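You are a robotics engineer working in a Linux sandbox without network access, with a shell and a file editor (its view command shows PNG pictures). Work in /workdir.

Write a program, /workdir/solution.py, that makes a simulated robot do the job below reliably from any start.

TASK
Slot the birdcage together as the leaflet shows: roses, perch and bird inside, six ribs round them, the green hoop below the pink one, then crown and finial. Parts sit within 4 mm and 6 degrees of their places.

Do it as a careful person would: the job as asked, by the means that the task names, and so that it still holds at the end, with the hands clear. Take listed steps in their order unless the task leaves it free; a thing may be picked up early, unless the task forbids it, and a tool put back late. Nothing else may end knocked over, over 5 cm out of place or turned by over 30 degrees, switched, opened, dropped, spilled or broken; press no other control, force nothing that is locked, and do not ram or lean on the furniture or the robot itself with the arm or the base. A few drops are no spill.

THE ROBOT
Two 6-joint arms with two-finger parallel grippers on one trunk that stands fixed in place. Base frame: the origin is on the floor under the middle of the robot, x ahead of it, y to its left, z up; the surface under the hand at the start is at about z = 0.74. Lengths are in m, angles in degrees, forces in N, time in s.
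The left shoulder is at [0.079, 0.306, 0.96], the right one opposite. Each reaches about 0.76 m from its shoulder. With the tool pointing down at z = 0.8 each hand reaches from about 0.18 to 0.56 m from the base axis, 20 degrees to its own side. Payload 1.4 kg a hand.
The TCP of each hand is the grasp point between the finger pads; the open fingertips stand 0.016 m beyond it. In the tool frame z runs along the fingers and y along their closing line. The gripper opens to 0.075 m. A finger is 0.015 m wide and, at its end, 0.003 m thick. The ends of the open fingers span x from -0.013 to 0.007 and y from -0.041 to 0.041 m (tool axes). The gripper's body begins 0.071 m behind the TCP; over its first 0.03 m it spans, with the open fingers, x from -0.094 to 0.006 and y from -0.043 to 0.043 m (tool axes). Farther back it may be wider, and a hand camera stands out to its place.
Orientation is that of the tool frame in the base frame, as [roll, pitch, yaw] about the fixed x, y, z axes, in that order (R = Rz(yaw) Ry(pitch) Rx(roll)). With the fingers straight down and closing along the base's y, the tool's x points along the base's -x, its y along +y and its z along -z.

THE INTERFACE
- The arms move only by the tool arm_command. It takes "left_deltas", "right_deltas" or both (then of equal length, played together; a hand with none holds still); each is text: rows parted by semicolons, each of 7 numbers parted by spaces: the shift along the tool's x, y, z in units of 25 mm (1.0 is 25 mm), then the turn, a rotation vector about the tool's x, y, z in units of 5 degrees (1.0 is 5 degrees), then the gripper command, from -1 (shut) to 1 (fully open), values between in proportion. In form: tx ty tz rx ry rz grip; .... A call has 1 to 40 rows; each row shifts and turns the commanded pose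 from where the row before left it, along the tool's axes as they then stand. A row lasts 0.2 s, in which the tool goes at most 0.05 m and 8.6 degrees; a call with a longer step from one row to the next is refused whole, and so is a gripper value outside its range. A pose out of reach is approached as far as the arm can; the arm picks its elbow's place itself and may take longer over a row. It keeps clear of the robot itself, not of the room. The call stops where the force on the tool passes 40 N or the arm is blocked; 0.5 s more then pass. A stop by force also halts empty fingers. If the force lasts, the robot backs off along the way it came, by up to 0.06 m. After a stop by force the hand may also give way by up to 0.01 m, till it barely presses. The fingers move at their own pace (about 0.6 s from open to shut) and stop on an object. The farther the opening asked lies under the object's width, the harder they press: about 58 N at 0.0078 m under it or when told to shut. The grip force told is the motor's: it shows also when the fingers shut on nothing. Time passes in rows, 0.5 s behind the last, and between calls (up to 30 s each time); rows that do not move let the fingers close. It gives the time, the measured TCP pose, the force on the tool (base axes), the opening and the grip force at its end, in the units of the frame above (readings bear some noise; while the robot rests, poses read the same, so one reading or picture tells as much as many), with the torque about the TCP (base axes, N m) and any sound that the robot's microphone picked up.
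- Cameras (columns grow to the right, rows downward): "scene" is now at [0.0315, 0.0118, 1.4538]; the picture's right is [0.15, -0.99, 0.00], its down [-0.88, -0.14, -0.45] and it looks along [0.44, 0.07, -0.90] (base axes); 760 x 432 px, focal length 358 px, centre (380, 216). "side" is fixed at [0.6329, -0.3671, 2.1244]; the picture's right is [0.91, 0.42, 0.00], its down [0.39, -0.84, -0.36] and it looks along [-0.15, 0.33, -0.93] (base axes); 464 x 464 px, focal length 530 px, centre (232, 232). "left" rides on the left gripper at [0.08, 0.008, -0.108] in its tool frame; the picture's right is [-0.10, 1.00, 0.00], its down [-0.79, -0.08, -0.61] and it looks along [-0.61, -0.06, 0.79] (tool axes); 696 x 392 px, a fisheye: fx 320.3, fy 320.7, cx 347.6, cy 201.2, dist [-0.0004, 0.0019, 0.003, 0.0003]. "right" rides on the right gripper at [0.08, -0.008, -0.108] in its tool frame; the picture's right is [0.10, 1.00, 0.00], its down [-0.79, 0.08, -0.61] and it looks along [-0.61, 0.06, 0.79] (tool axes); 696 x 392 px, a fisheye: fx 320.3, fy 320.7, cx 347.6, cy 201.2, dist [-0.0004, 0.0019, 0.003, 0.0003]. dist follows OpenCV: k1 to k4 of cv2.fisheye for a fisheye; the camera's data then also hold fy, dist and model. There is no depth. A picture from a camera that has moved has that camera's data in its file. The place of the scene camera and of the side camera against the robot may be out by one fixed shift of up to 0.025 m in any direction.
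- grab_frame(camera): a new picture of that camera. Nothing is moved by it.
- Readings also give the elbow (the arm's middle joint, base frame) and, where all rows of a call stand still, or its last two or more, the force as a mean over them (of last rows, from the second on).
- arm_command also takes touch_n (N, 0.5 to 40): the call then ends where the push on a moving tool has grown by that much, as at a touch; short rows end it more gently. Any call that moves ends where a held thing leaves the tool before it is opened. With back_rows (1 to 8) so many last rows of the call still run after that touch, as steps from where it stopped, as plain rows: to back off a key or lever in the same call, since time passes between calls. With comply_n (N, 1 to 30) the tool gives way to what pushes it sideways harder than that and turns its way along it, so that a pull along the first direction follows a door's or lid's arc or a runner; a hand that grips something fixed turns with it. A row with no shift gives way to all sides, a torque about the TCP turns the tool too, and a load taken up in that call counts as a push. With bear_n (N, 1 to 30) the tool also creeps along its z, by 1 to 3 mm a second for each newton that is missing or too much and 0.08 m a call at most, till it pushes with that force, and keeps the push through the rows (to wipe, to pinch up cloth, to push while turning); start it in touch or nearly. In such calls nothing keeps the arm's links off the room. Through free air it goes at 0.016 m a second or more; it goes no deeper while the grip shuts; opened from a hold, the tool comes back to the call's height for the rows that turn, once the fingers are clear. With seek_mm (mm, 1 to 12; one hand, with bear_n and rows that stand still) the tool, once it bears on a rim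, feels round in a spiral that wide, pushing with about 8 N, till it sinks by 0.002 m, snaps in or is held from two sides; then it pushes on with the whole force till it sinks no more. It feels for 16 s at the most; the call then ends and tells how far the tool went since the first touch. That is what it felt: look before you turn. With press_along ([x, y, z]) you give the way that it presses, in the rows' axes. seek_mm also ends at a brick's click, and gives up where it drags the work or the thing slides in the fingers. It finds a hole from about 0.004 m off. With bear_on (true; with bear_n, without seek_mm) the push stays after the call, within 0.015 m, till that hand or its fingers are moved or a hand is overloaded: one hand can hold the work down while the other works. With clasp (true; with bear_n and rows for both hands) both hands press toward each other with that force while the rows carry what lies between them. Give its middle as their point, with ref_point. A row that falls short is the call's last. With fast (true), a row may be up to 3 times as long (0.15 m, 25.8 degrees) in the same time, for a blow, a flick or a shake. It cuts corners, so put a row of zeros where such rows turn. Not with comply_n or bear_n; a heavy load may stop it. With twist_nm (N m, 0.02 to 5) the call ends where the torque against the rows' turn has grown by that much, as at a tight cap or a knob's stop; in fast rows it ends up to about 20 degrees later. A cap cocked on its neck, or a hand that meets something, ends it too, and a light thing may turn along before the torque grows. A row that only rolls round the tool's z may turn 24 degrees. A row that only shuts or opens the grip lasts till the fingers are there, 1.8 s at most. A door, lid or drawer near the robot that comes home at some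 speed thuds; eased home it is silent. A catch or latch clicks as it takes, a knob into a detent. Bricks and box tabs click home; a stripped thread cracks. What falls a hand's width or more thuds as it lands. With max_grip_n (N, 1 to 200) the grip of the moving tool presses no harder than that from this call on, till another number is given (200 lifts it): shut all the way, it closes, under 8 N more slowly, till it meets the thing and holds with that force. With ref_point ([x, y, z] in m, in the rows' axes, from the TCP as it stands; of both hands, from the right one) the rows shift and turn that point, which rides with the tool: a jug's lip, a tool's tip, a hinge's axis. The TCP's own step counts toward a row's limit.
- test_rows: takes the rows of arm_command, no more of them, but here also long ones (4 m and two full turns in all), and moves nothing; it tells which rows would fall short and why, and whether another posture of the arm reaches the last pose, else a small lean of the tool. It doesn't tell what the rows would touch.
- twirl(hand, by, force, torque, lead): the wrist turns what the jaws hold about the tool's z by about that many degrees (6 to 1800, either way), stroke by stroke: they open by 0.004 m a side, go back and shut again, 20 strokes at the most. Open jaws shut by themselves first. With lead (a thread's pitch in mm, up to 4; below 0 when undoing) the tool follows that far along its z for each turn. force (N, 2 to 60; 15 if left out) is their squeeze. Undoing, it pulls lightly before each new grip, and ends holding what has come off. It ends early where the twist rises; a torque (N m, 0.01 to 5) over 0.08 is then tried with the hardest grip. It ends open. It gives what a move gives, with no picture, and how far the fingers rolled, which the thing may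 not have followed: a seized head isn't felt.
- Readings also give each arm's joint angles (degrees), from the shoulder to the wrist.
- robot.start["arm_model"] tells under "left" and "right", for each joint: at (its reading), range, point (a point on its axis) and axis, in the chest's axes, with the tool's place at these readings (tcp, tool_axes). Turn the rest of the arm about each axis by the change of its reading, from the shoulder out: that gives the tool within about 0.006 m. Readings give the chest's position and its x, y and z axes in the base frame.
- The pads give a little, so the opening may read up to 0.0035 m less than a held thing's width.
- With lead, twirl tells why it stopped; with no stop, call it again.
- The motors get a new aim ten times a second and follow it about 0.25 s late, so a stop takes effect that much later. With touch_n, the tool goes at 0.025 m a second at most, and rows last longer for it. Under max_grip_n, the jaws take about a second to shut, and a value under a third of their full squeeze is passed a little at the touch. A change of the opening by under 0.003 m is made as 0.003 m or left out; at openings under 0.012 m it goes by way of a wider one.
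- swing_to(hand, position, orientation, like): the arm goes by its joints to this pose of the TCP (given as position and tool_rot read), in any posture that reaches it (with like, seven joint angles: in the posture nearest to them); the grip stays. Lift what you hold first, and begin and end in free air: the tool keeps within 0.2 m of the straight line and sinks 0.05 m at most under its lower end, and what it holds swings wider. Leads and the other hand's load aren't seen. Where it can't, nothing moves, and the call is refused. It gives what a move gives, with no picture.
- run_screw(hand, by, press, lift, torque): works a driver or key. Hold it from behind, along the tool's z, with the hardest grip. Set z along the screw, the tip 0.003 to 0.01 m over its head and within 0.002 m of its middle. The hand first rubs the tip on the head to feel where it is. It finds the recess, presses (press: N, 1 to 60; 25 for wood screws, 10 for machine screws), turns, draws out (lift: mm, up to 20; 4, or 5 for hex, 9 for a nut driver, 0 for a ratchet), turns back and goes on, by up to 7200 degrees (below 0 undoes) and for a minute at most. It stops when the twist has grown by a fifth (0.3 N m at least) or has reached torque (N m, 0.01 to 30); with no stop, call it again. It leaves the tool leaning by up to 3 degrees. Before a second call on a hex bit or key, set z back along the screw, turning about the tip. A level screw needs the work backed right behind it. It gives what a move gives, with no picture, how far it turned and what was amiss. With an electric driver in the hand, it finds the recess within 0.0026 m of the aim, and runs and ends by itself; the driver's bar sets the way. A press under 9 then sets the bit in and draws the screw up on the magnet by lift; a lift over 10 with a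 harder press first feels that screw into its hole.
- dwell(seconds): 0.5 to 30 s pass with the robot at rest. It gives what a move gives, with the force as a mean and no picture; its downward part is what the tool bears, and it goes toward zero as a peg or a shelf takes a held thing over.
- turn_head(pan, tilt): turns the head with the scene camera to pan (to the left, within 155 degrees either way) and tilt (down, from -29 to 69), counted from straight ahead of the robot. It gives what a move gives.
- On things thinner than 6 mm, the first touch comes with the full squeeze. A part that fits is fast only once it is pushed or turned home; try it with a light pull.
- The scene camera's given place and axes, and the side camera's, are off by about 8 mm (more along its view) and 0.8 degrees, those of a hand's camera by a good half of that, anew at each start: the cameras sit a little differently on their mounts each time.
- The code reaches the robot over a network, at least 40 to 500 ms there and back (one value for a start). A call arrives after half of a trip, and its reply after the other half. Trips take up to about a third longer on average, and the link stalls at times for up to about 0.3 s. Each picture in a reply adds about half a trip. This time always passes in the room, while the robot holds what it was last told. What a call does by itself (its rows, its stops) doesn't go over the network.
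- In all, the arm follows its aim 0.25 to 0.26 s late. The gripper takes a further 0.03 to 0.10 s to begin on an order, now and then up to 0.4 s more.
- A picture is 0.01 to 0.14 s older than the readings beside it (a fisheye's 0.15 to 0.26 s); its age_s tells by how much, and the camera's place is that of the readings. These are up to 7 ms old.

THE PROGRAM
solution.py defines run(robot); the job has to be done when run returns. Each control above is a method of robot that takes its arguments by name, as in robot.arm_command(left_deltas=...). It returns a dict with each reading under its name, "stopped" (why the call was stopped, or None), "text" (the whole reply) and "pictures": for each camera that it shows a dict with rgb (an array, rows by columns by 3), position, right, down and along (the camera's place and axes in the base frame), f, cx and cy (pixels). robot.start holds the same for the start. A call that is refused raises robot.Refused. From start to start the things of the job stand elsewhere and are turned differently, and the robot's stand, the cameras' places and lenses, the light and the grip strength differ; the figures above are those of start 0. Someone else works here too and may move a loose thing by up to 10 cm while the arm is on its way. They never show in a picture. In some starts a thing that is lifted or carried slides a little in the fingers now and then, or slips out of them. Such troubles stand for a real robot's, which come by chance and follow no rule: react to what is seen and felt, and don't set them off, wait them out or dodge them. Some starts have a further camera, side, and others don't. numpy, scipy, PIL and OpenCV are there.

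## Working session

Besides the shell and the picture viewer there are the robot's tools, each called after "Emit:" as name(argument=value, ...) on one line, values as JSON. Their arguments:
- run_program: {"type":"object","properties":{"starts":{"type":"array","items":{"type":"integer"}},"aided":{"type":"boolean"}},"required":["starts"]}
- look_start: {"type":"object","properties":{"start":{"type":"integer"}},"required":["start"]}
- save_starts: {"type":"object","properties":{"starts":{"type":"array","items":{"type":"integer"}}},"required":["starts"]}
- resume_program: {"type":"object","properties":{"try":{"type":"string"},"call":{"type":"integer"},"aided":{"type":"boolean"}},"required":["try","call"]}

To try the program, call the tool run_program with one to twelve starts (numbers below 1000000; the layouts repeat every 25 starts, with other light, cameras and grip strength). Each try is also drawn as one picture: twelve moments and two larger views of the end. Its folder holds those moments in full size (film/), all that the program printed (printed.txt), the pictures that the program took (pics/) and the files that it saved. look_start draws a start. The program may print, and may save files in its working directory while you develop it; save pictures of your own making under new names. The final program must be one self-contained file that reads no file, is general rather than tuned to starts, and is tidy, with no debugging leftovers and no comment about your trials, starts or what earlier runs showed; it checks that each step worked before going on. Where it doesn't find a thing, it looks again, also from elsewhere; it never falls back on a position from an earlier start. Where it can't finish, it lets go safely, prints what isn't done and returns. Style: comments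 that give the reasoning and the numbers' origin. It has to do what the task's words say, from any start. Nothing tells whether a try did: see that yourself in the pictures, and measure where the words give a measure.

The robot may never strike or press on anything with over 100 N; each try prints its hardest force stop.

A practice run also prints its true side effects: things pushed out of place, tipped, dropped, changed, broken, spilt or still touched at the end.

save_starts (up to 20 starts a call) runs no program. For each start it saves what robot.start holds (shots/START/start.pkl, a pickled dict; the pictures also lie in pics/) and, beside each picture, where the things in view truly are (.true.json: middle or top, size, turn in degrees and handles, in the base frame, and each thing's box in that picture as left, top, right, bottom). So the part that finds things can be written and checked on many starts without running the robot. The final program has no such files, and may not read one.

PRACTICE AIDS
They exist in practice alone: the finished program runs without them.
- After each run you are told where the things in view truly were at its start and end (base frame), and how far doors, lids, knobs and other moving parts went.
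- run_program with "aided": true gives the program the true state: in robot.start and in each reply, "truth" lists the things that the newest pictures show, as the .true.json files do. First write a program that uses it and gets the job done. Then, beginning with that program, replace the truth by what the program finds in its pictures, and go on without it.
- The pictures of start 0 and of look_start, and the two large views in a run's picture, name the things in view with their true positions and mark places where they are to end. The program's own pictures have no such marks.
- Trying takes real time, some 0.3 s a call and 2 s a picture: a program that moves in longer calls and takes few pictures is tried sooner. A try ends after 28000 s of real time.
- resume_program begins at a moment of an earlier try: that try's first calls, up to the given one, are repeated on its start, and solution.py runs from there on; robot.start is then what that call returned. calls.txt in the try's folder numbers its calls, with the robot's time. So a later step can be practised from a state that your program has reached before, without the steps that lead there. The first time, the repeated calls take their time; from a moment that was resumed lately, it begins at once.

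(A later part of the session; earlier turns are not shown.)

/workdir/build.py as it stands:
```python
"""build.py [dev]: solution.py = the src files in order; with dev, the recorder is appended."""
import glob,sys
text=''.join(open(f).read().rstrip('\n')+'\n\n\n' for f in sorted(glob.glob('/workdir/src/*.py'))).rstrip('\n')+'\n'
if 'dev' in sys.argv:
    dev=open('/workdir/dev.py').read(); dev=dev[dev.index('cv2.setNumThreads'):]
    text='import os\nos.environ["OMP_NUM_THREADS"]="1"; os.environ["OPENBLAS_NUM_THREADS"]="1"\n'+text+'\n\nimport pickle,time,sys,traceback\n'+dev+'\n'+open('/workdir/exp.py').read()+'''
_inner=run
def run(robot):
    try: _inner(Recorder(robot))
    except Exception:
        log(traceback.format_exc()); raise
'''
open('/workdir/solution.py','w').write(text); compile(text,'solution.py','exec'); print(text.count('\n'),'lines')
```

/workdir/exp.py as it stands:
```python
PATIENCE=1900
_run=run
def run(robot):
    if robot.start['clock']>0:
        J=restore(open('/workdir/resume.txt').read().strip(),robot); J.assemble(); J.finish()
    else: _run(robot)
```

```bash
cd /workdir && ls && wc -l src/*.py dev.py exp.py build.py
```

```text
__pycache__
build.py
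dev.py
exp.py
exp_full.py
layouts
pics
plan2.py
runs
shots
solution.py
src
src_v1
src_v2
start0
tools
v
xl.py
xp.py
   100 src/a_geom.py
    70 src/b_view.py
    82 src/c_board.py
   127 src/d_arm.py
   173 src/e_shapes.py
   256 src/f_fit.py
   188 src/g_room.py
   160 src/h_rig.py
   188 src/i_grasps.py
   175 src/j_find.py
   209 src/k_plan.py
   636 src/l_job.py
    94 dev.py
     6 exp.py
    13 build.py
  2477 total
```

```bash
cd /workdir && cat src/k_plan.py
```

```text
# ----------------------------------------------------------------------------------------------
# Planning. A part goes to its place in the hand that picks it up if one grasp serves at both ends;
# else it changes hands in the air, or is set down where, and turned as, it can be taken better.
# ----------------------------------------------------------------------------------------------

PICK_LIFT = 30
SIGHT = np.array([-0.33, 0, 0.94])        # in the tool: the camera's best line of sight, clear of the fingertips

Meeting = collections.namedtuple("Meeting", "cost hold giver_tool taker")
Relay = collections.namedtuple("Relay", "cost hold stance")


def either_hand(room, *what):
    return sorted((stance for hand in HANDS for stance in stances(room, hand, *what)), key=lambda s: s.cost)


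def direct_pick(picks, placings):
    """The cheapest pick whose hand and grasp also serve at the place, as (cost, pick), or None."""
    best = best_of_each(placings)
    pairs = [(pick.cost + best[key].cost, pick) for key, pick in best_of_each(picks).items() if key in best]
    return min(pairs, key=lambda pair: pair[0], default=None)


@functools.lru_cache(2)
def giving_poses(hand):
    """Easy poses in the space that both arms share (base frame), with a cost that keeps the part low over the table."""
    turns = [tool_turn(*angles) for angles in itertools.product(range(-180, 180, 20), (15, 35, 55, 75), range(-90, 91, 30))]
    spots = np.array(list(itertools.product((290, 345, 400), range(-160, 161, 80), (830, 870, 920, 980))), float)
    poses = np.tile(np.eye(4), (len(spots), len(turns), 1, 1))
    poses[..., :3, :3], poses[..., :3, 3] = turns, spots[:, None]
    poses = poses.reshape(-1, 4, 4)
    reach = np.minimum(*(joints_for(hand, T)[1] for T in (poses, backed(poses))))
    poses, reach = poses[reach > 15], reach[reach > 15]
    return poses, 25 / np.minimum(reach, 35) + (poses[:, 2, 3] - 830) / 100 + (400 - poses[:, 0, 3]) / 150


def gap_between_grippers(relative, widths):
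    """The least gap while the taker comes in open and shuts, and the giver opens. relative: taker in giver."""
    gap = np.inf
    for giver, taker, back in ((SPARE, 0, 0), (0, SPARE, 0), (0, SPARE, 18), (0, 0, 0), (SPARE, 0, -18)):
        (a, r), (b, s) = (gripper_balls(round(min(w + spare, WIDEST))) for w, spare in zip(widths, (giver, taker)))
        gap = min(gap, (cdist(a + Z * min(back, 0), carry(relative, b - Z * max(back, 0))) - r[:, None] - s).min())
        if gap < 4:
            break
    return gap


def near_any(poses, others, mm, degrees):
    """Which of an array of poses lie within so many mm and degrees of one of the others."""
    others = np.reshape(others, (-1, 4, 4))
    cosines = (np.einsum("aij,bij->ab", poses[:, :3, :3], others[:, :3, :3]) - 1) / 2
    return ((cdist(poses[:, :3, 3], others[:, :3, 3]) < mm) & (cosines > np.cos(np.radians(degrees)))).any(1)


def blindness(eyes, point):
    """A cost for each pose of a hand's camera that misses a point, or has too little mat in view to be located by it."""
    seen = (np.r_[[point], np.mgrid[-200:141:40, -440:441:40, :1].reshape(3, -1).T] - eyes[:, None, :3, 3]) @ eyes[:, :3, :3]
    outside = np.maximum(angle_between(seen, seen * [1, 0, 1]) - 33, angle_between(seen * [1, 0, 1], Z) - 53)
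    steradians = 40 ** 2 * eyes[:, 2, 3] * np.sum((outside[:, 1:] < 0) / np.linalg.norm(seen[:, 1:], axis=-1) ** 3, 1)
    return np.clip(outside[:, 0] / 10, 0, 2) + 2 * (steradians < 0.12)


def find_meeting(room, kind, holds, takings, shunned=()):
    """The best way to pass a part from one of the holds to one of the takings of the other hand, or None.

    shunned are tool poses that the giver keeps away from."""
    solid, turns = SOLIDS[kind], twins(kind)[::3 if kind in ROUND else 1]
    pairs = [(hold.cost + taking.cost, hold, taking, inverse(hold.grasp.G) @ twin @ taking.grasp.G)
             for hold in best_of_each(holds).values() for taking in best_of_each(takings).values()
             if hold.hand != taking.hand for twin in turns]
    # Two grippers can't come from nearly the same side; and the further apart they hold, the safer.
    pairs = sorted((p for p in pairs if p[3][2, 2] < 0.6), key=lambda p: p[0] + 30 / (10 + np.linalg.norm(p[3][:3, 3])))
    givers, found, tried = {}, [], 0
    for cost, hold, taking, relative in pairs[:3000]:
        gap = gap_between_grippers(relative, (hold.grasp.width, taking.grasp.width))
        if gap < 4:
            continue
        if hold.hand not in givers:
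            poses, costs = giving_poses(hold.hand)
            poses = inverse(room.board) @ poses
            clear = room.roughly_clear(poses, 20) & ~near_any(poses, shunned, 70, 35)
            givers[hold.hand] = poses[clear], costs[clear]
        poses, costs = givers[hold.hand]
        takers = poses @ relative
        reach = np.minimum(*(joints_for(taking.hand, room.board @ T)[1] for T in (takers, backed(takers))))
        those = np.nonzero(reach > 12)[0]
        those = those[room.roughly_clear(takers[those], 20) & room.roughly_clear(backed(takers[those]), 15)]
        # The taker's camera should have the mat behind the part, and not the bright wall.
        costs = cost + 15 / min(gap, 25) + costs + 25 / np.clip(reach, 1, 35) + 1.5 * (takers[:, 2, :3] @ SIGHT + 1)
        opening, load = min(taking.grasp.width + SPARE, WIDEST), (solid, inverse(hold.grasp.G))
        for k in those[np.argsort(costs[those])[:12]]:
            (a, r), (b, s) = (arm_balls(hand, room.board, T[None], WIDEST) for hand, T in ((hold.hand, poses[k]), (taking.hand, takers[k])))
            arms_apart = (cdist(a[0, r > 25], b[0, s > 25]) - r[r > 25, None] - s[s > 25]).min() > 20
            if (arms_apart and room.clearance(hold.hand, np.array([poses[k], backed(poses[k])]), 40, load).min() > 18
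                    and room.clearance(taking.hand, np.array([takers[k], backed(takers[k])]), opening).min() > 15):
                found.append(Meeting(costs[k], hold, poses[k], taking._replace(tool=takers[k], opening=opening, away=-takers[k, :3, 2])))
                break
        tried += 1
        if len(found) >= 8 or tried > (40 if found else 200):
            break
    return min(found, key=lambda m: m.cost, default=None)


def go_betweens(kind, held, placings):
    """Holds of the other hand that leave room both for the present hold and for one that serves at the place."""
    def go_together(a, b):
        relatives = inverse(a.G) @ twins(kind)[::3 if kind in ROUND else 1] @ b.G
        return any(T[2, 2] < 0 and gap_between_grippers(T, (a.width, b.width)) > 6 for T in relatives)

    onward = [s.grasp for s in best_of_each(placings).values() if s.hand == held.hand][:6]
    return [Stance(g.cost / 2, OTHER[held.hand], g, None, None, None) for g in GRASPS[kind]
            if go_together(held.grasp, g) and any(go_together(g, last) for last in onward)]


def free_spots(room, kind):
    """Places on the bare mat with room round them, those midway between the arms first, no two close together."""
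    radius = min(SOLIDS[kind].radius, 35)
    spots = np.array([(x, y, 0.0) for x in range(-190, 121, 15) for y in range(-400, 401, 15)])
    spots = spots[in_box(spots, MAT, -radius - 8)]
    space = room.tree.query(spots)[0] - radius
    base = carry(room.board, spots)
    cost = np.hypot((base[:, 0] - 400) / 120, base[:, 1] / 200) + 15 / np.clip(space, 1, 40)
    chosen = []
    for k in np.argsort(cost):
        if space[k] > 8 and all(np.linalg.norm(spots[k] - spot) > 70 for spot in chosen):
            chosen.append(spots[k])
    return chosen[:7]


def find_relay(room, kind, holds, placings, rests, margin=1.0):
    """The best way to set a part down, from one of the holds and in one of the rests, to be taken straight to its place."""
    solid, found = SOLIDS[kind], []
    holds, placing_grasps = best_of_each(holds), list({id(s.grasp): s.grasp for s in placings}.values())[:16]
    for number, spot in enumerate(free_spots(room, kind)):
        for rest in rests:
            for yaw in range(0, 1 if kind in ROUND and abs(rest[2, 2]) > 0.99 else 360, 30):
                R = turn(Z * yaw) @ rest
                T = pose(R, spot - (R @ solid.middle) * [1, 1, 0] - Z * (solid.all_corners @ R[2]).min())
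                onward = direct_pick(either_hand(room, kind, T, PICK_LIFT, placing_grasps), placings)
                for hand in {hand for hand, _ in holds} if onward else ():
                    grasps = [hold.grasp for hold in holds.values() if hold.hand == hand][:8]
                    for stance in stances(room, hand, kind, T, PICK_LIFT, grasps, margin)[:20]:
                        hold = holds[hand, id(stance.grasp)]
                        found.append(Relay(hold.cost + stance.cost + onward[0] + 0.2 * number, hold, stance))
        if found:
            break
    return min(found, key=lambda r: r.cost, default=None)


def find_put_down(room, hand, kind, P, opening):
    """The stance that brings a held part lowest onto a free spot of the mat, however it then tips over, or None."""
    solid, found = SOLIDS[kind], []
    turns = np.array([tool_turn(*angles) for angles in itertools.product(range(-180, 180, 20), range(0, 81, 10), range(-90, 91, 30))])
    corners, middle = place_all(np.array([pose(R) for R in turns]), carry(P, solid.all_corners)), turns @ carry(P, solid.middle)
    lowest = corners[..., 2].min(1)
    for number, spot in enumerate(free_spots(room, kind)):
        tools = np.tile(np.eye(4), (len(turns), 1, 1))
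        tools[:, :3, :3], tools[:, :3, 3] = turns, spot - np.c_[middle[:, :2], lowest]
        those = np.nonzero(np.minimum(*(joints_for(hand, room.board @ T)[1] for T in (tools, backed(tools)))) > 7)[0]
        those = those[room.roughly_clear(tools[those], 3)]
        costs = (middle[:, 2] - lowest) / 10 + turns[:, 2, 2] + 0.3 * number
        those = those[np.argsort(costs[those])[:60]]
        those = those[np.minimum(room.clearance(hand, tools[those], opening, (solid, P)),
                                 room.clearance(hand, backed(tools[those]), opening)) > 2]
        found += [Stance(costs[k], hand, None, tools[k], opening, -turns[k, :, 2]) for k in those[:1]]
    return min(found, key=lambda s: s.cost, default=None)


def at_rest(kind, T, eye):
    """A fitted pose of a loose part, set right by what is known of how things lie. eye is where it was seen from."""
    solid, axis = SOLIDS[kind], T[:3, 2]
    if kind in ROUND:
        # Its spin is free, and is chosen so that its y is level. A tilt that is close to a rest is that rest.
        tilt, level = angle_between(axis, Z), np.ptp(support_under(carry(T, solid.skin(5.0)))) == 0
        rest = min((rest[1] for rest in RESTS[kind]), key=lambda rest: abs(rest - tilt))
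        tilt = rest if abs(rest - tilt) < 5 and (level or rest % 180 == 0) else tilt
        R = turn(Z * np.degrees(np.arctan2(axis[1], axis[0])) * (tilt % 180 != 0)) @ turn(Y * tilt)
        T = pose(R, carry(T, solid.middle) - R @ solid.middle)
    if kind in PEG_DEPTH and axis[2] > 0.97 and T[2, 3] - support_under(T[:3, 3]) < 4:
        return T                                                                # its peg is in a hole
    # A picture tells the distance least well, so the part slides along the line of sight till it just touches.
    points = carry(T, np.vstack([solid.skin(), solid.all_corners]))
    sunk, afloat = ((points[:, 2] - support_under(points, grow)).min() for grow in (-2.5, 2.5))
    sight = unit(eye - T[:3, 3])
    return shifted(T, -(sunk if -8 < sunk < 0 else afloat if 0 < afloat < 3 else 0) * sight / max(sight[2], 0.5))


def vantages(room, hand, now, points, screens, balls, across=None, distances=(170, 220, 270, 330, 400)):
    """Tool poses from which a hand's camera sees these points past screens and balls, best first.

    With across, a direction from which another camera looks, the best ones look at right angles to that."""
    turns = np.array([tool_turn(*angles) for angles in itertools.product(range(-180, 180, 15), range(0, 61, 12))])
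    poses, costs, middle = [], [], points.mean(0)
    for distance, aside in itertools.product(distances, (0, -0.4, 0.4)):
        sight = turns @ unit(SIGHT + Y * aside)
        T = np.tile(np.eye(4), (len(turns), 1, 1))
        T[:, :3, :3], T[:, :3, 3] = turns, middle - distance * sight - turns @ MOUNT[hand][:3, 3]
        cost = distance / 100 + abs(aside) + np.abs(angle_between(sight, -Z) - (30 if across is None else 55)) / 30
        poses.append(T), costs.append(cost + (0 if across is None else 3 * (sight @ unit(across)) ** 2))
    poses, costs = np.concatenate(poses), np.concatenate(costs)
    joints, reach = joints_for(hand, room.board @ poses)
    costs += np.abs(joints - joints_for(hand, room.board @ now)[0]).max(1) / 100
    those = np.nonzero(reach > 8)[0]
    those = those[room.roughly_clear(poses[those], 22)]
    those = those[np.argsort(costs[those])[:150]]
    those = those[room.clearance(hand, poses[those], 50) > 20][:40]
    for k in those:
        costs[k] += 4 * (1 - in_sight(carry(poses[k], MOUNT[hand][:3, 3]), points, screens, balls).mean())
    return poses[those[np.argsort(costs[those])]]
```

```bash
cd /workdir && sed -n 1,330p src/l_job.py
```

```text
# ----------------------------------------------------------------------------------------------
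# The job
# ----------------------------------------------------------------------------------------------

TOUCH = 10              # N; the force that the motors tell wanders by about 4
PRESENT = 0.45          # the support of an outline that is there is 0.5 to 0.9, of one that isn't under 0.3


class Part:
    """T is where it is (None if that isn't known); place is the number of the place that it fills, if any."""

    def __init__(self, kind):
        self.kind, self.solid, self.T, self.place, self.views = kind, SOLIDS[kind], None, None, []
        self.amiss = False      # it was put in, has been shut in, and no longer looks right


class Hold:
    """A part in a hand. P is its pose in the tool, rest the turn in which it lay."""

    def __init__(self, hand, part, P, grasp, width):
        self.hand, self.part, self.P, self.width = hand, part, P, width
        self.grasp_width, self.rest = grasp.width, part.T[:3, :3]
        self.support, self.plain, self.troubles = 1.0, True, 0

    def stance(self):
        return Stance(0.0, self.hand, Grasp(inverse(self.P), max(self.grasp_width, round(self.width)), 0.0), None, None, None)


# Base frame. Parked, a hand is high and to its own side; from the lookouts the cameras cover the table between them.
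PARKED = {hand: pose(tool_turn(0, 10), [290, side * 380, 1010]) for hand, side in zip(HANDS, (1, -1))}
LOOKOUTS = [(260, 180, 0, -15), (260, 400, 0, -15), (330, 60, -60, 0), (420, 330, -70, 10), (400, 250, 60, 0), (250, 0, -20, -25)]


PATIENCE = 3000         # s; three times what the job takes when all goes well


class Job:
    def __init__(self, robot):
        self.rig, self.hold = Rig(robot), None
        self.parts = [Part(kind) for kind, _ in PLACES]
        self.failed = []        # tool poses from which something didn't work
        self.audit_due = False

    # -- What stands where ---------------------------------------------------------------------

    def things(self, *but):
        if self.hold:
            self.hold.part.T = self.rig.tool(self.hold.hand) @ self.hold.P
        return [(FIXTURES, np.eye(4))] + [(p.solid, p.T) for p in self.parts if p.T is not None and p not in but]

    def wobbly(self):
        """The parts that stand on the tips of their pegs. A touch topples them, and then they may roll off the table."""
        return [p for p in self.parts if p.kind in PEG_DEPTH and p.T is not None and p.T[2, 2] > 0.99 and p.T[2, 3] < 10]

    def room(self, *but, other_arm=None):
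        halos = [(p.solid, shifted(p.T, 3 * heading(a))) for p in self.wobbly() if p not in but for a in range(0, 360, 90)]
        return Room(self.rig.board, self.things(*but) + halos, other_arm)

    def look(self, camera):
        return self.rig.look(camera, self.things())

    def filling(self, number):
        """The part that fills a place, or None."""
        return next((part for part in self.parts if number is not None and part.place == number), None)

    def target(self, number):
        """A place, set by the part that bears it where that one has play in its own seat."""
        kind, T = PLACES[number]
        bearer = self.filling(BEARER.get(kind))
        return pose(T[:3, :3], carry(bearer.T, (T - PLACES[bearer.place][1])[:3, 3])) if bearer else T

    def seated(self, number, T):
        kind, place = PLACES[number][0], self.target(number)
        apart, turned = difference(kind, place, T)
        if kind not in PEGGED:
            return apart < 3.5 and turned < 5
        # A peg that is all the way down is in its hole, which holds it upright; only the bird can still face amiss.
        askew = abs(step_between(place, T)[5]) if kind == "bird" else 0
        return abs(T[2, 3] - place[2, 3]) < 2.8 and apart < 6 and turned < 12 and askew < 4.5

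    # -- Getting about -------------------------------------------------------------------------

    def go(self, hand, goal, opening=None):
        """Takes a hand to goal if there is a way past everything as it stands. Returns whether there is."""
        rig, carried = self.rig, [self.hold.part] if self.hold and self.hold.hand == hand else []
        room = self.room(*carried, other_arm=rig.balls(OTHER[hand]))
        load = (self.hold.part.solid, self.hold.P) if carried else None
        if room.clearance(hand, goal[None], opening or rig.opening(hand), load)[0] < -2:
            return False
        if opening and room.clearance(hand, goal[None], rig.opening(hand))[0] < 3 and opening < rig.opening(hand) - 3:
            rig.set_jaws(hand, opening)
        way = find_way(room, hand, rig.tool(hand), goal, rig.opening(hand), load)
        if way is None:
            return False
        # The arm cuts corners by up to half a row's length, so it slows down where there is little room.
        gaps = minimum_filter1d(room.clearance(hand, way, rig.opening(hand), load), 3)
        stopped = rig.follow(hand, way, pace=np.clip(1.8 * gaps, 14, 40), opening=opening)
        if stopped:
            raise Trouble("the %s hand was stopped on its way: %s" % (hand, stopped))
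        return True

    def park(self, hand):
        """Returns whether the hand is out of the way."""
        goal = inverse(self.rig.board) @ PARKED[hand]
        return np.abs(step_between(self.rig.tool(hand), goal)).max() < 15 or self.go(hand, goal)

    def travel(self, hand, goal, opening=None):
        """Like go, but the other hand makes way if it is empty and has to."""
        other_is_free = not self.hold or self.hold.hand == hand
        if not (self.go(hand, goal, opening) or other_is_free and self.park(OTHER[hand]) and self.go(hand, goal, opening)):
            raise Trouble("there is no clear way for the %s hand" % hand)

    def make_room(self, hand, poses):
        """Parks the other hand if it stands near any of these poses of this one."""
        room = Room(self.rig.board, [], self.rig.balls(OTHER[hand]))
        if room.arm_gaps(*arm_balls(hand, self.rig.board, np.array(poses), WIDEST)).min() < 25 and not self.park(OTHER[hand]):
            raise Trouble("the %s hand can't get out of the way" % OTHER[hand])

    def watch(self, hand, points, but=(), holder_poses=()):
        """Brings an empty hand to where it sees these points. Returns whether it got there."""
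        rig, other = self.rig, OTHER[hand]
        poses = np.array([rig.tool(other), *holder_poses])
        centres, radii = arm_balls(other, rig.board, poses, rig.opening(other) + SPARE)
        room = self.room(other_arm=(centres.reshape(-1, 3), np.tile(radii, len(poses))))
        screens = self.things(*but) + [(gripper_solid(round(rig.opening(other))), poses[min(1, len(poses) - 1)]),
                                       (BEAM, inverse(rig.board))]
        across = points.mean(0) - carry(poses[1], MOUNT[other][:3, 3]) if len(holder_poses) else None
        goals = vantages(room, hand, rig.tool(hand), points, screens, (centres[0, radii > 20], radii[radii > 20]), across)
        return any(np.abs(step_between(rig.tool(hand), goal)).max() < 12 or self.go(hand, goal) for goal in goals[:3])

    # -- Finding -------------------------------------------------------------------------------

    def lost(self, kind=None):
        return [p for p in self.parts if p.T is None and kind in (None, p.kind)]

    def loose(self, kind):
        return [p for p in self.parts if p.kind == kind and p.place is None and p.T is not None]

    def spot(self, views):
        """Looks for all lost parts in these views: first where they are laid out or belong, then anywhere."""
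        views = [view for view in views if view.located]
        open_places = [(kind, self.target(number)) for number, (kind, _) in enumerate(PLACES) if not self.filling(number)]
        for kind, T in [*(("rib", T) for T in IN_RACK), *ON_RAILS.items(), *open_places[:1]]:
            if self.lost(kind) and all(p.T is None or difference(kind, p.T, T)[0] > 15 for p in self.parts if p.kind == kind):
                fit = fit_solid(SOLIDS[kind], T, spread_of([1, 1, 0.3], [0.7, 0.7, 1]), views, self.things(), tries=300)
                if fit.count > 40 and fit.support > PRESENT:
                    self.lost(kind)[0].T = fit.T
        # Big parts come first, so that they aren't taken for small ones of their colour.
        for kind in ("green hoop", "pink hoop", "crown", "bird", "rose", "perch", "rib", "finial"):
            lost = self.lost(kind)
            for part, sighting in zip(lost, sightings(views, kind, self.things(), len(lost)) if lost else ()):
                part.views = sorted(views, key=lambda view: np.linalg.norm((view.T - sighting.T)[:3, 3]))
                part.T = at_rest(kind, sighting.T, part.views[0].T[:3, 3])

    def search(self, kind=None, earlier=()):
        """Looks from one place after another till all parts, or one of this kind, are found. Returns whether they are."""
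        def lookouts():
            for hand in 2 * HANDS:      # one may stand in the other's way at first
                self.park(hand)
            yield [self.look(camera) for camera in (*HANDS, "scene")] + list(earlier)
            for x, y, towards, tilt in LOOKOUTS:
                views = []
                for hand, side in zip(HANDS, (1, -1)):
                    with contextlib.suppress(Trouble):
                        goal = pose(tool_turn(side * towards, tilt), [x, side * y, 990])
                        self.travel(hand, inverse(self.rig.board) @ goal, WIDEST)
                        views.append(self.look(hand))
                yield views

        missing = len(self.lost(kind))
        for views in lookouts():
            self.spot(views)
            if len(self.lost(kind)) < (missing if kind else 1):
                return True
        return False

    def sight(self, part, views):
        """Finds the part anew in close pictures, near where it was thought to be. Returns whether it is there."""
        kind, solid, known = part.kind, part.solid, self.things(part)
        middle, large = carry(part.T, solid.middle), solid.radius > 50
        earlier = [] if large else seen_by(part.views, middle)[:1]        # a second view tells the depth
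        found = fit_solid(solid, part.T, about_middle(solid, part.T, [2, 2, 0.7], 2), views + earlier, known)
        if found.support < (PRESENT if large else 0.8):
            showing = seen_by(views, middle)
            tries = [sight_at(showing + more, kind, showing[0].pixels(middle), known, [part.T])
                     for more in ([earlier, []] if earlier else [[]]) if showing]
            found = next((s for s in tries if s.score > max(CONVINCING - 0.05, tries[-1].score - 0.06)), None)
        if found is None:
            part.T = None
            self.spot(views)
            return False
        part.T, part.views = at_rest(kind, found.T, views[0].T[:3, 3]), views
        return True

    # -- Holding -------------------------------------------------------------------------------

    def check_grip(self):
        if self.rig.opening(self.hold.hand) < self.hold.width / 2:
            raise Trouble("the %s has left the fingers" % self.hold.part.kind)

    def measure(self, *watchers):
        """Finds the held part's pose in the hand, from the hand's own camera and any watchers'. Returns the views."""
        rig, hold, part = self.rig, self.hold, self.hold.part
        self.check_grip()
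        own, *others = taken = [self.look(hand) for hand in (hold.hand, *watchers)]
        others, known, screens = [view for view in others if view.located], self.things(part), taken[-1].screens
        if others and not own.located:
            # The hand's own camera has no mat in view, so the part, as the watcher sees it, tells where the hand is.
            seen = fit_solid(part.solid, part.T, rig.doubt(hold.hand, part.T[:3, 3]) + spread_of(1.5, 1), others, known)
            if seen.support > PRESENT:
                noise = spread_at(seen.covariance, seen.T[:3, :3] @ inverse(hold.P)[:3, 3]) + spread_of(1, 0.7)
                rig.correct(hold.hand, own, seen.T @ inverse(hold.P), noise)
                screens = own.screens
            else:
                others = []
        tool = own.tool
        for view in taken:
            view.screens = screens

        def fit(pivot, mm, degrees):
            T = tool @ nudged(hold.P, np.r_[0, 0, 0, 0, pivot, 0], Z * 7)
            spread = spread_at(spread_of(mm, degrees, tool[:3, :3]), T[:3, 3] - carry(tool, Z * 7))
            return fit_solid(part.solid, T, spread, [own, *others], known)

        def merit(f):
            return f.support - 0.07 - 0.004 * min(difference(part.kind, f.T, tool @ hold.P)[1], 25)

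        # Between flat pads a part can slide along them and pivot about their closing line, but hardly do more.
        loose = 0.5 if part.solid.radius > 50 else 1.0
        best = fit(0, [1.2, 0.7, 1.2], np.array([2, 3, 2]) * loose)
        if best.support < np.clip(hold.support - 0.08, 0.55, 0.7):
            wider = [fit(pivot, [4, 1, 4], np.array([5, 9, 5]) * loose) for pivot in (0, -20 * loose, 20 * loose)]
            if max(f.support for f in [best, *wider]) < PRESENT:
                wider += [fit(pivot, [5, 1, 5], [6, 9, 6]) for pivot in (-90, -65, -40, -20, 20, 40, 65, 90)]
            best = max(wider, key=merit) if max(map(merit, wider)) > best.support else best
        if best.support > 0.3 and best.count > 30:
            hold.P, hold.support = inverse(tool) @ best.T, best.support
        part.T, hold.plain = tool @ hold.P, best.support > 0.3 or best.count < 60
        return taken

    def check_sight(self):
        if not self.hold.plain:
            raise Trouble("it can't be made out how the %s lies in the fingers" % self.hold.part.kind)

    def close_on(self, part, stance):
        """From the stand-off, goes in along the fingers and shuts them. Returns the new hold."""
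        rig, hand, tool = self.rig, stance.hand, stance.tool
        rig.settle(hand, stand_off(stance), 2.0)
        if rig.move(hand, tool, pace=5, touch_n=TOUCH) and np.linalg.norm(step_between(rig.tool(hand), tool)[:3]) > 3:
            rig.shift(hand, 25 * stance.away)
            raise Trouble("the %s hand met something on its way in to the %s" % (hand, part.kind))
        rig.settle(hand, tool, 1.5, tries=2)
        # Jaws that shut fast or hard on a small round thing can shoot it across the room; under 8 N they shut slowly.
        for force in [200] if part.solid.radius > 50 else [7, 25 if part.kind == "bird" else 200]:
            rig.set_jaws(hand, 0, force)
            width = rig.opening(hand)
            if not 0.65 * stance.grasp.width - 0.3 < width < stance.grasp.width + 6:
                rig.set_jaws(hand, stance.opening)
                rig.shift(hand, STAND_OFF * stance.away)
                raise Trouble("the fingers shut to %.0f mm on the %s" % (width, part.kind))
        # Shutting draws the part and the hand together along the closing line.
        P = inverse(rig.tool(hand)) @ part.T
        off = (P @ inverse(inverse(tool) @ part.T))[1, 3]
        return Hold(hand, part, shifted(P, -Y * off), stance.grasp, width)

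    def pick(self, part, stance):
        """Returns without the part if it turns out to lie otherwise than was planned for."""
        rig, hand, planned = self.rig, stance.hand, part.T
        self.make_room(hand, [stance.tool, stand_off(stance)])
        self.travel(hand, stand_off(stance), stance.opening)
        views, skin = [self.look(hand)], carry(planned, part.solid.skin(5.0))
        if unhidden(views[0], skin, views[0].screens).mean() < (0.15 if part.solid.radius > 50 else 0.6):
            views[:0] = [self.look(OTHER[hand])] if self.watch(OTHER[hand], skin, [part], [rig.tool(hand), stance.tool]) else []
        if not self.sight(part, views):
            raise Trouble("the %s is no longer where it was" % part.kind)
        apart, turned = difference(part.kind, planned, part.T)
        if apart > 7 or turned > 12:
            return
        # The hand follows the part's shift and its turn about the vertical; a fitted lean is too unsure to follow.
        twin = min(twins(part.kind), key=lambda t: np.linalg.norm(step_between(planned, part.T @ t)[3:]))
        part.T, pads = part.T @ twin, carry(stance.tool, Z * 7)
        step = np.r_[carry(part.T @ inverse(planned), pads) - pads, 0, 0, step_between(planned, part.T)[5]]
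        tool = nudged(stance.tool, step, pads)
        tools = moved([tool] * 4, np.outer(range(4), Z))
        gaps = self.room(part).clearance(hand, tools, stance.opening)
        if gaps.max() < 0.5:
            raise Trouble("the fingers have no room at the %s" % part.kind)
        tool = tools[np.argmax(gaps > min(2.0, gaps.max() - 0.3))]
        self.hold, part.place, part.views = self.close_on(part, stance._replace(tool=tool)), None, []
        if rig.shift(hand, Z * max(PICK_LIFT, FREE[part.kind] if self.in_cage(part) else 0), pace=8):
            raise Trouble("the %s could not be lifted" % part.kind)
        self.measure()

    @staticmethod
    def in_cage(part):
        return np.hypot(*part.T[:2, 3]) < SLOT_RADIUS + 10 and part.T[2, 2] > 0.9

    def let_go(self, stance):
        hand, self.hold.part.T = self.hold.hand, self.rig.tool(self.hold.hand) @ self.hold.P
        self.rig.set_jaws(hand, stance.opening)
        self.hold = None
        if self.rig.shift(hand, STAND_OFF * stance.away, pace=10):
            raise Trouble("the %s hand was stopped as it backed off" % hand)

    def hand_over(self, meeting):
        rig, hold, taker = self.rig, self.hold, meeting.taker
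        part, grasp_pose = hold.part, inverse(meeting.giver_tool @ hold.P) @ taker.tool
        self.make_room(hold.hand, [meeting.giver_tool])
        self.travel(hold.hand, meeting.giver_tool)
        self.travel(taker.hand, stand_off(taker), taker.opening)
        planned = hold.P
        view = self.measure(taker.hand)[1]
        self.check_sight()
        if np.linalg.norm(carry(hold.P @ grasp_pose, Z * 7) - carry(planned @ grasp_pose, Z * 7)) > 6:
            return
        # What counts is where the part is as the taker sees it, whatever is amiss with either arm's place.
        fit = fit_solid(part.solid, part.T, about_middle(part.solid, part.T, 2.5, 1), [view], self.things(part))
        part.T = fit.T if fit.support > PRESENT else part.T
        new_hold = self.close_on(part, taker._replace(tool=part.T @ grasp_pose))
        new_hold.rest = hold.rest
        rig.set_jaws(hold.hand, min(hold.width + SPARE, WIDEST))
        self.hold = new_hold
        if rig.shift(hold.hand, -STAND_OFF * rig.tool(hold.hand)[:3, 2], pace=10):
            raise Trouble("the %s hand was stopped as it backed off" % hold.hand)
        self.measure(hold.hand)
        self.park(hold.hand)

    def set_down(self, stance):
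        hand, part = stance.hand, self.hold.part
        self.make_room(hand, [stance.tool, stand_off(stance)])
```

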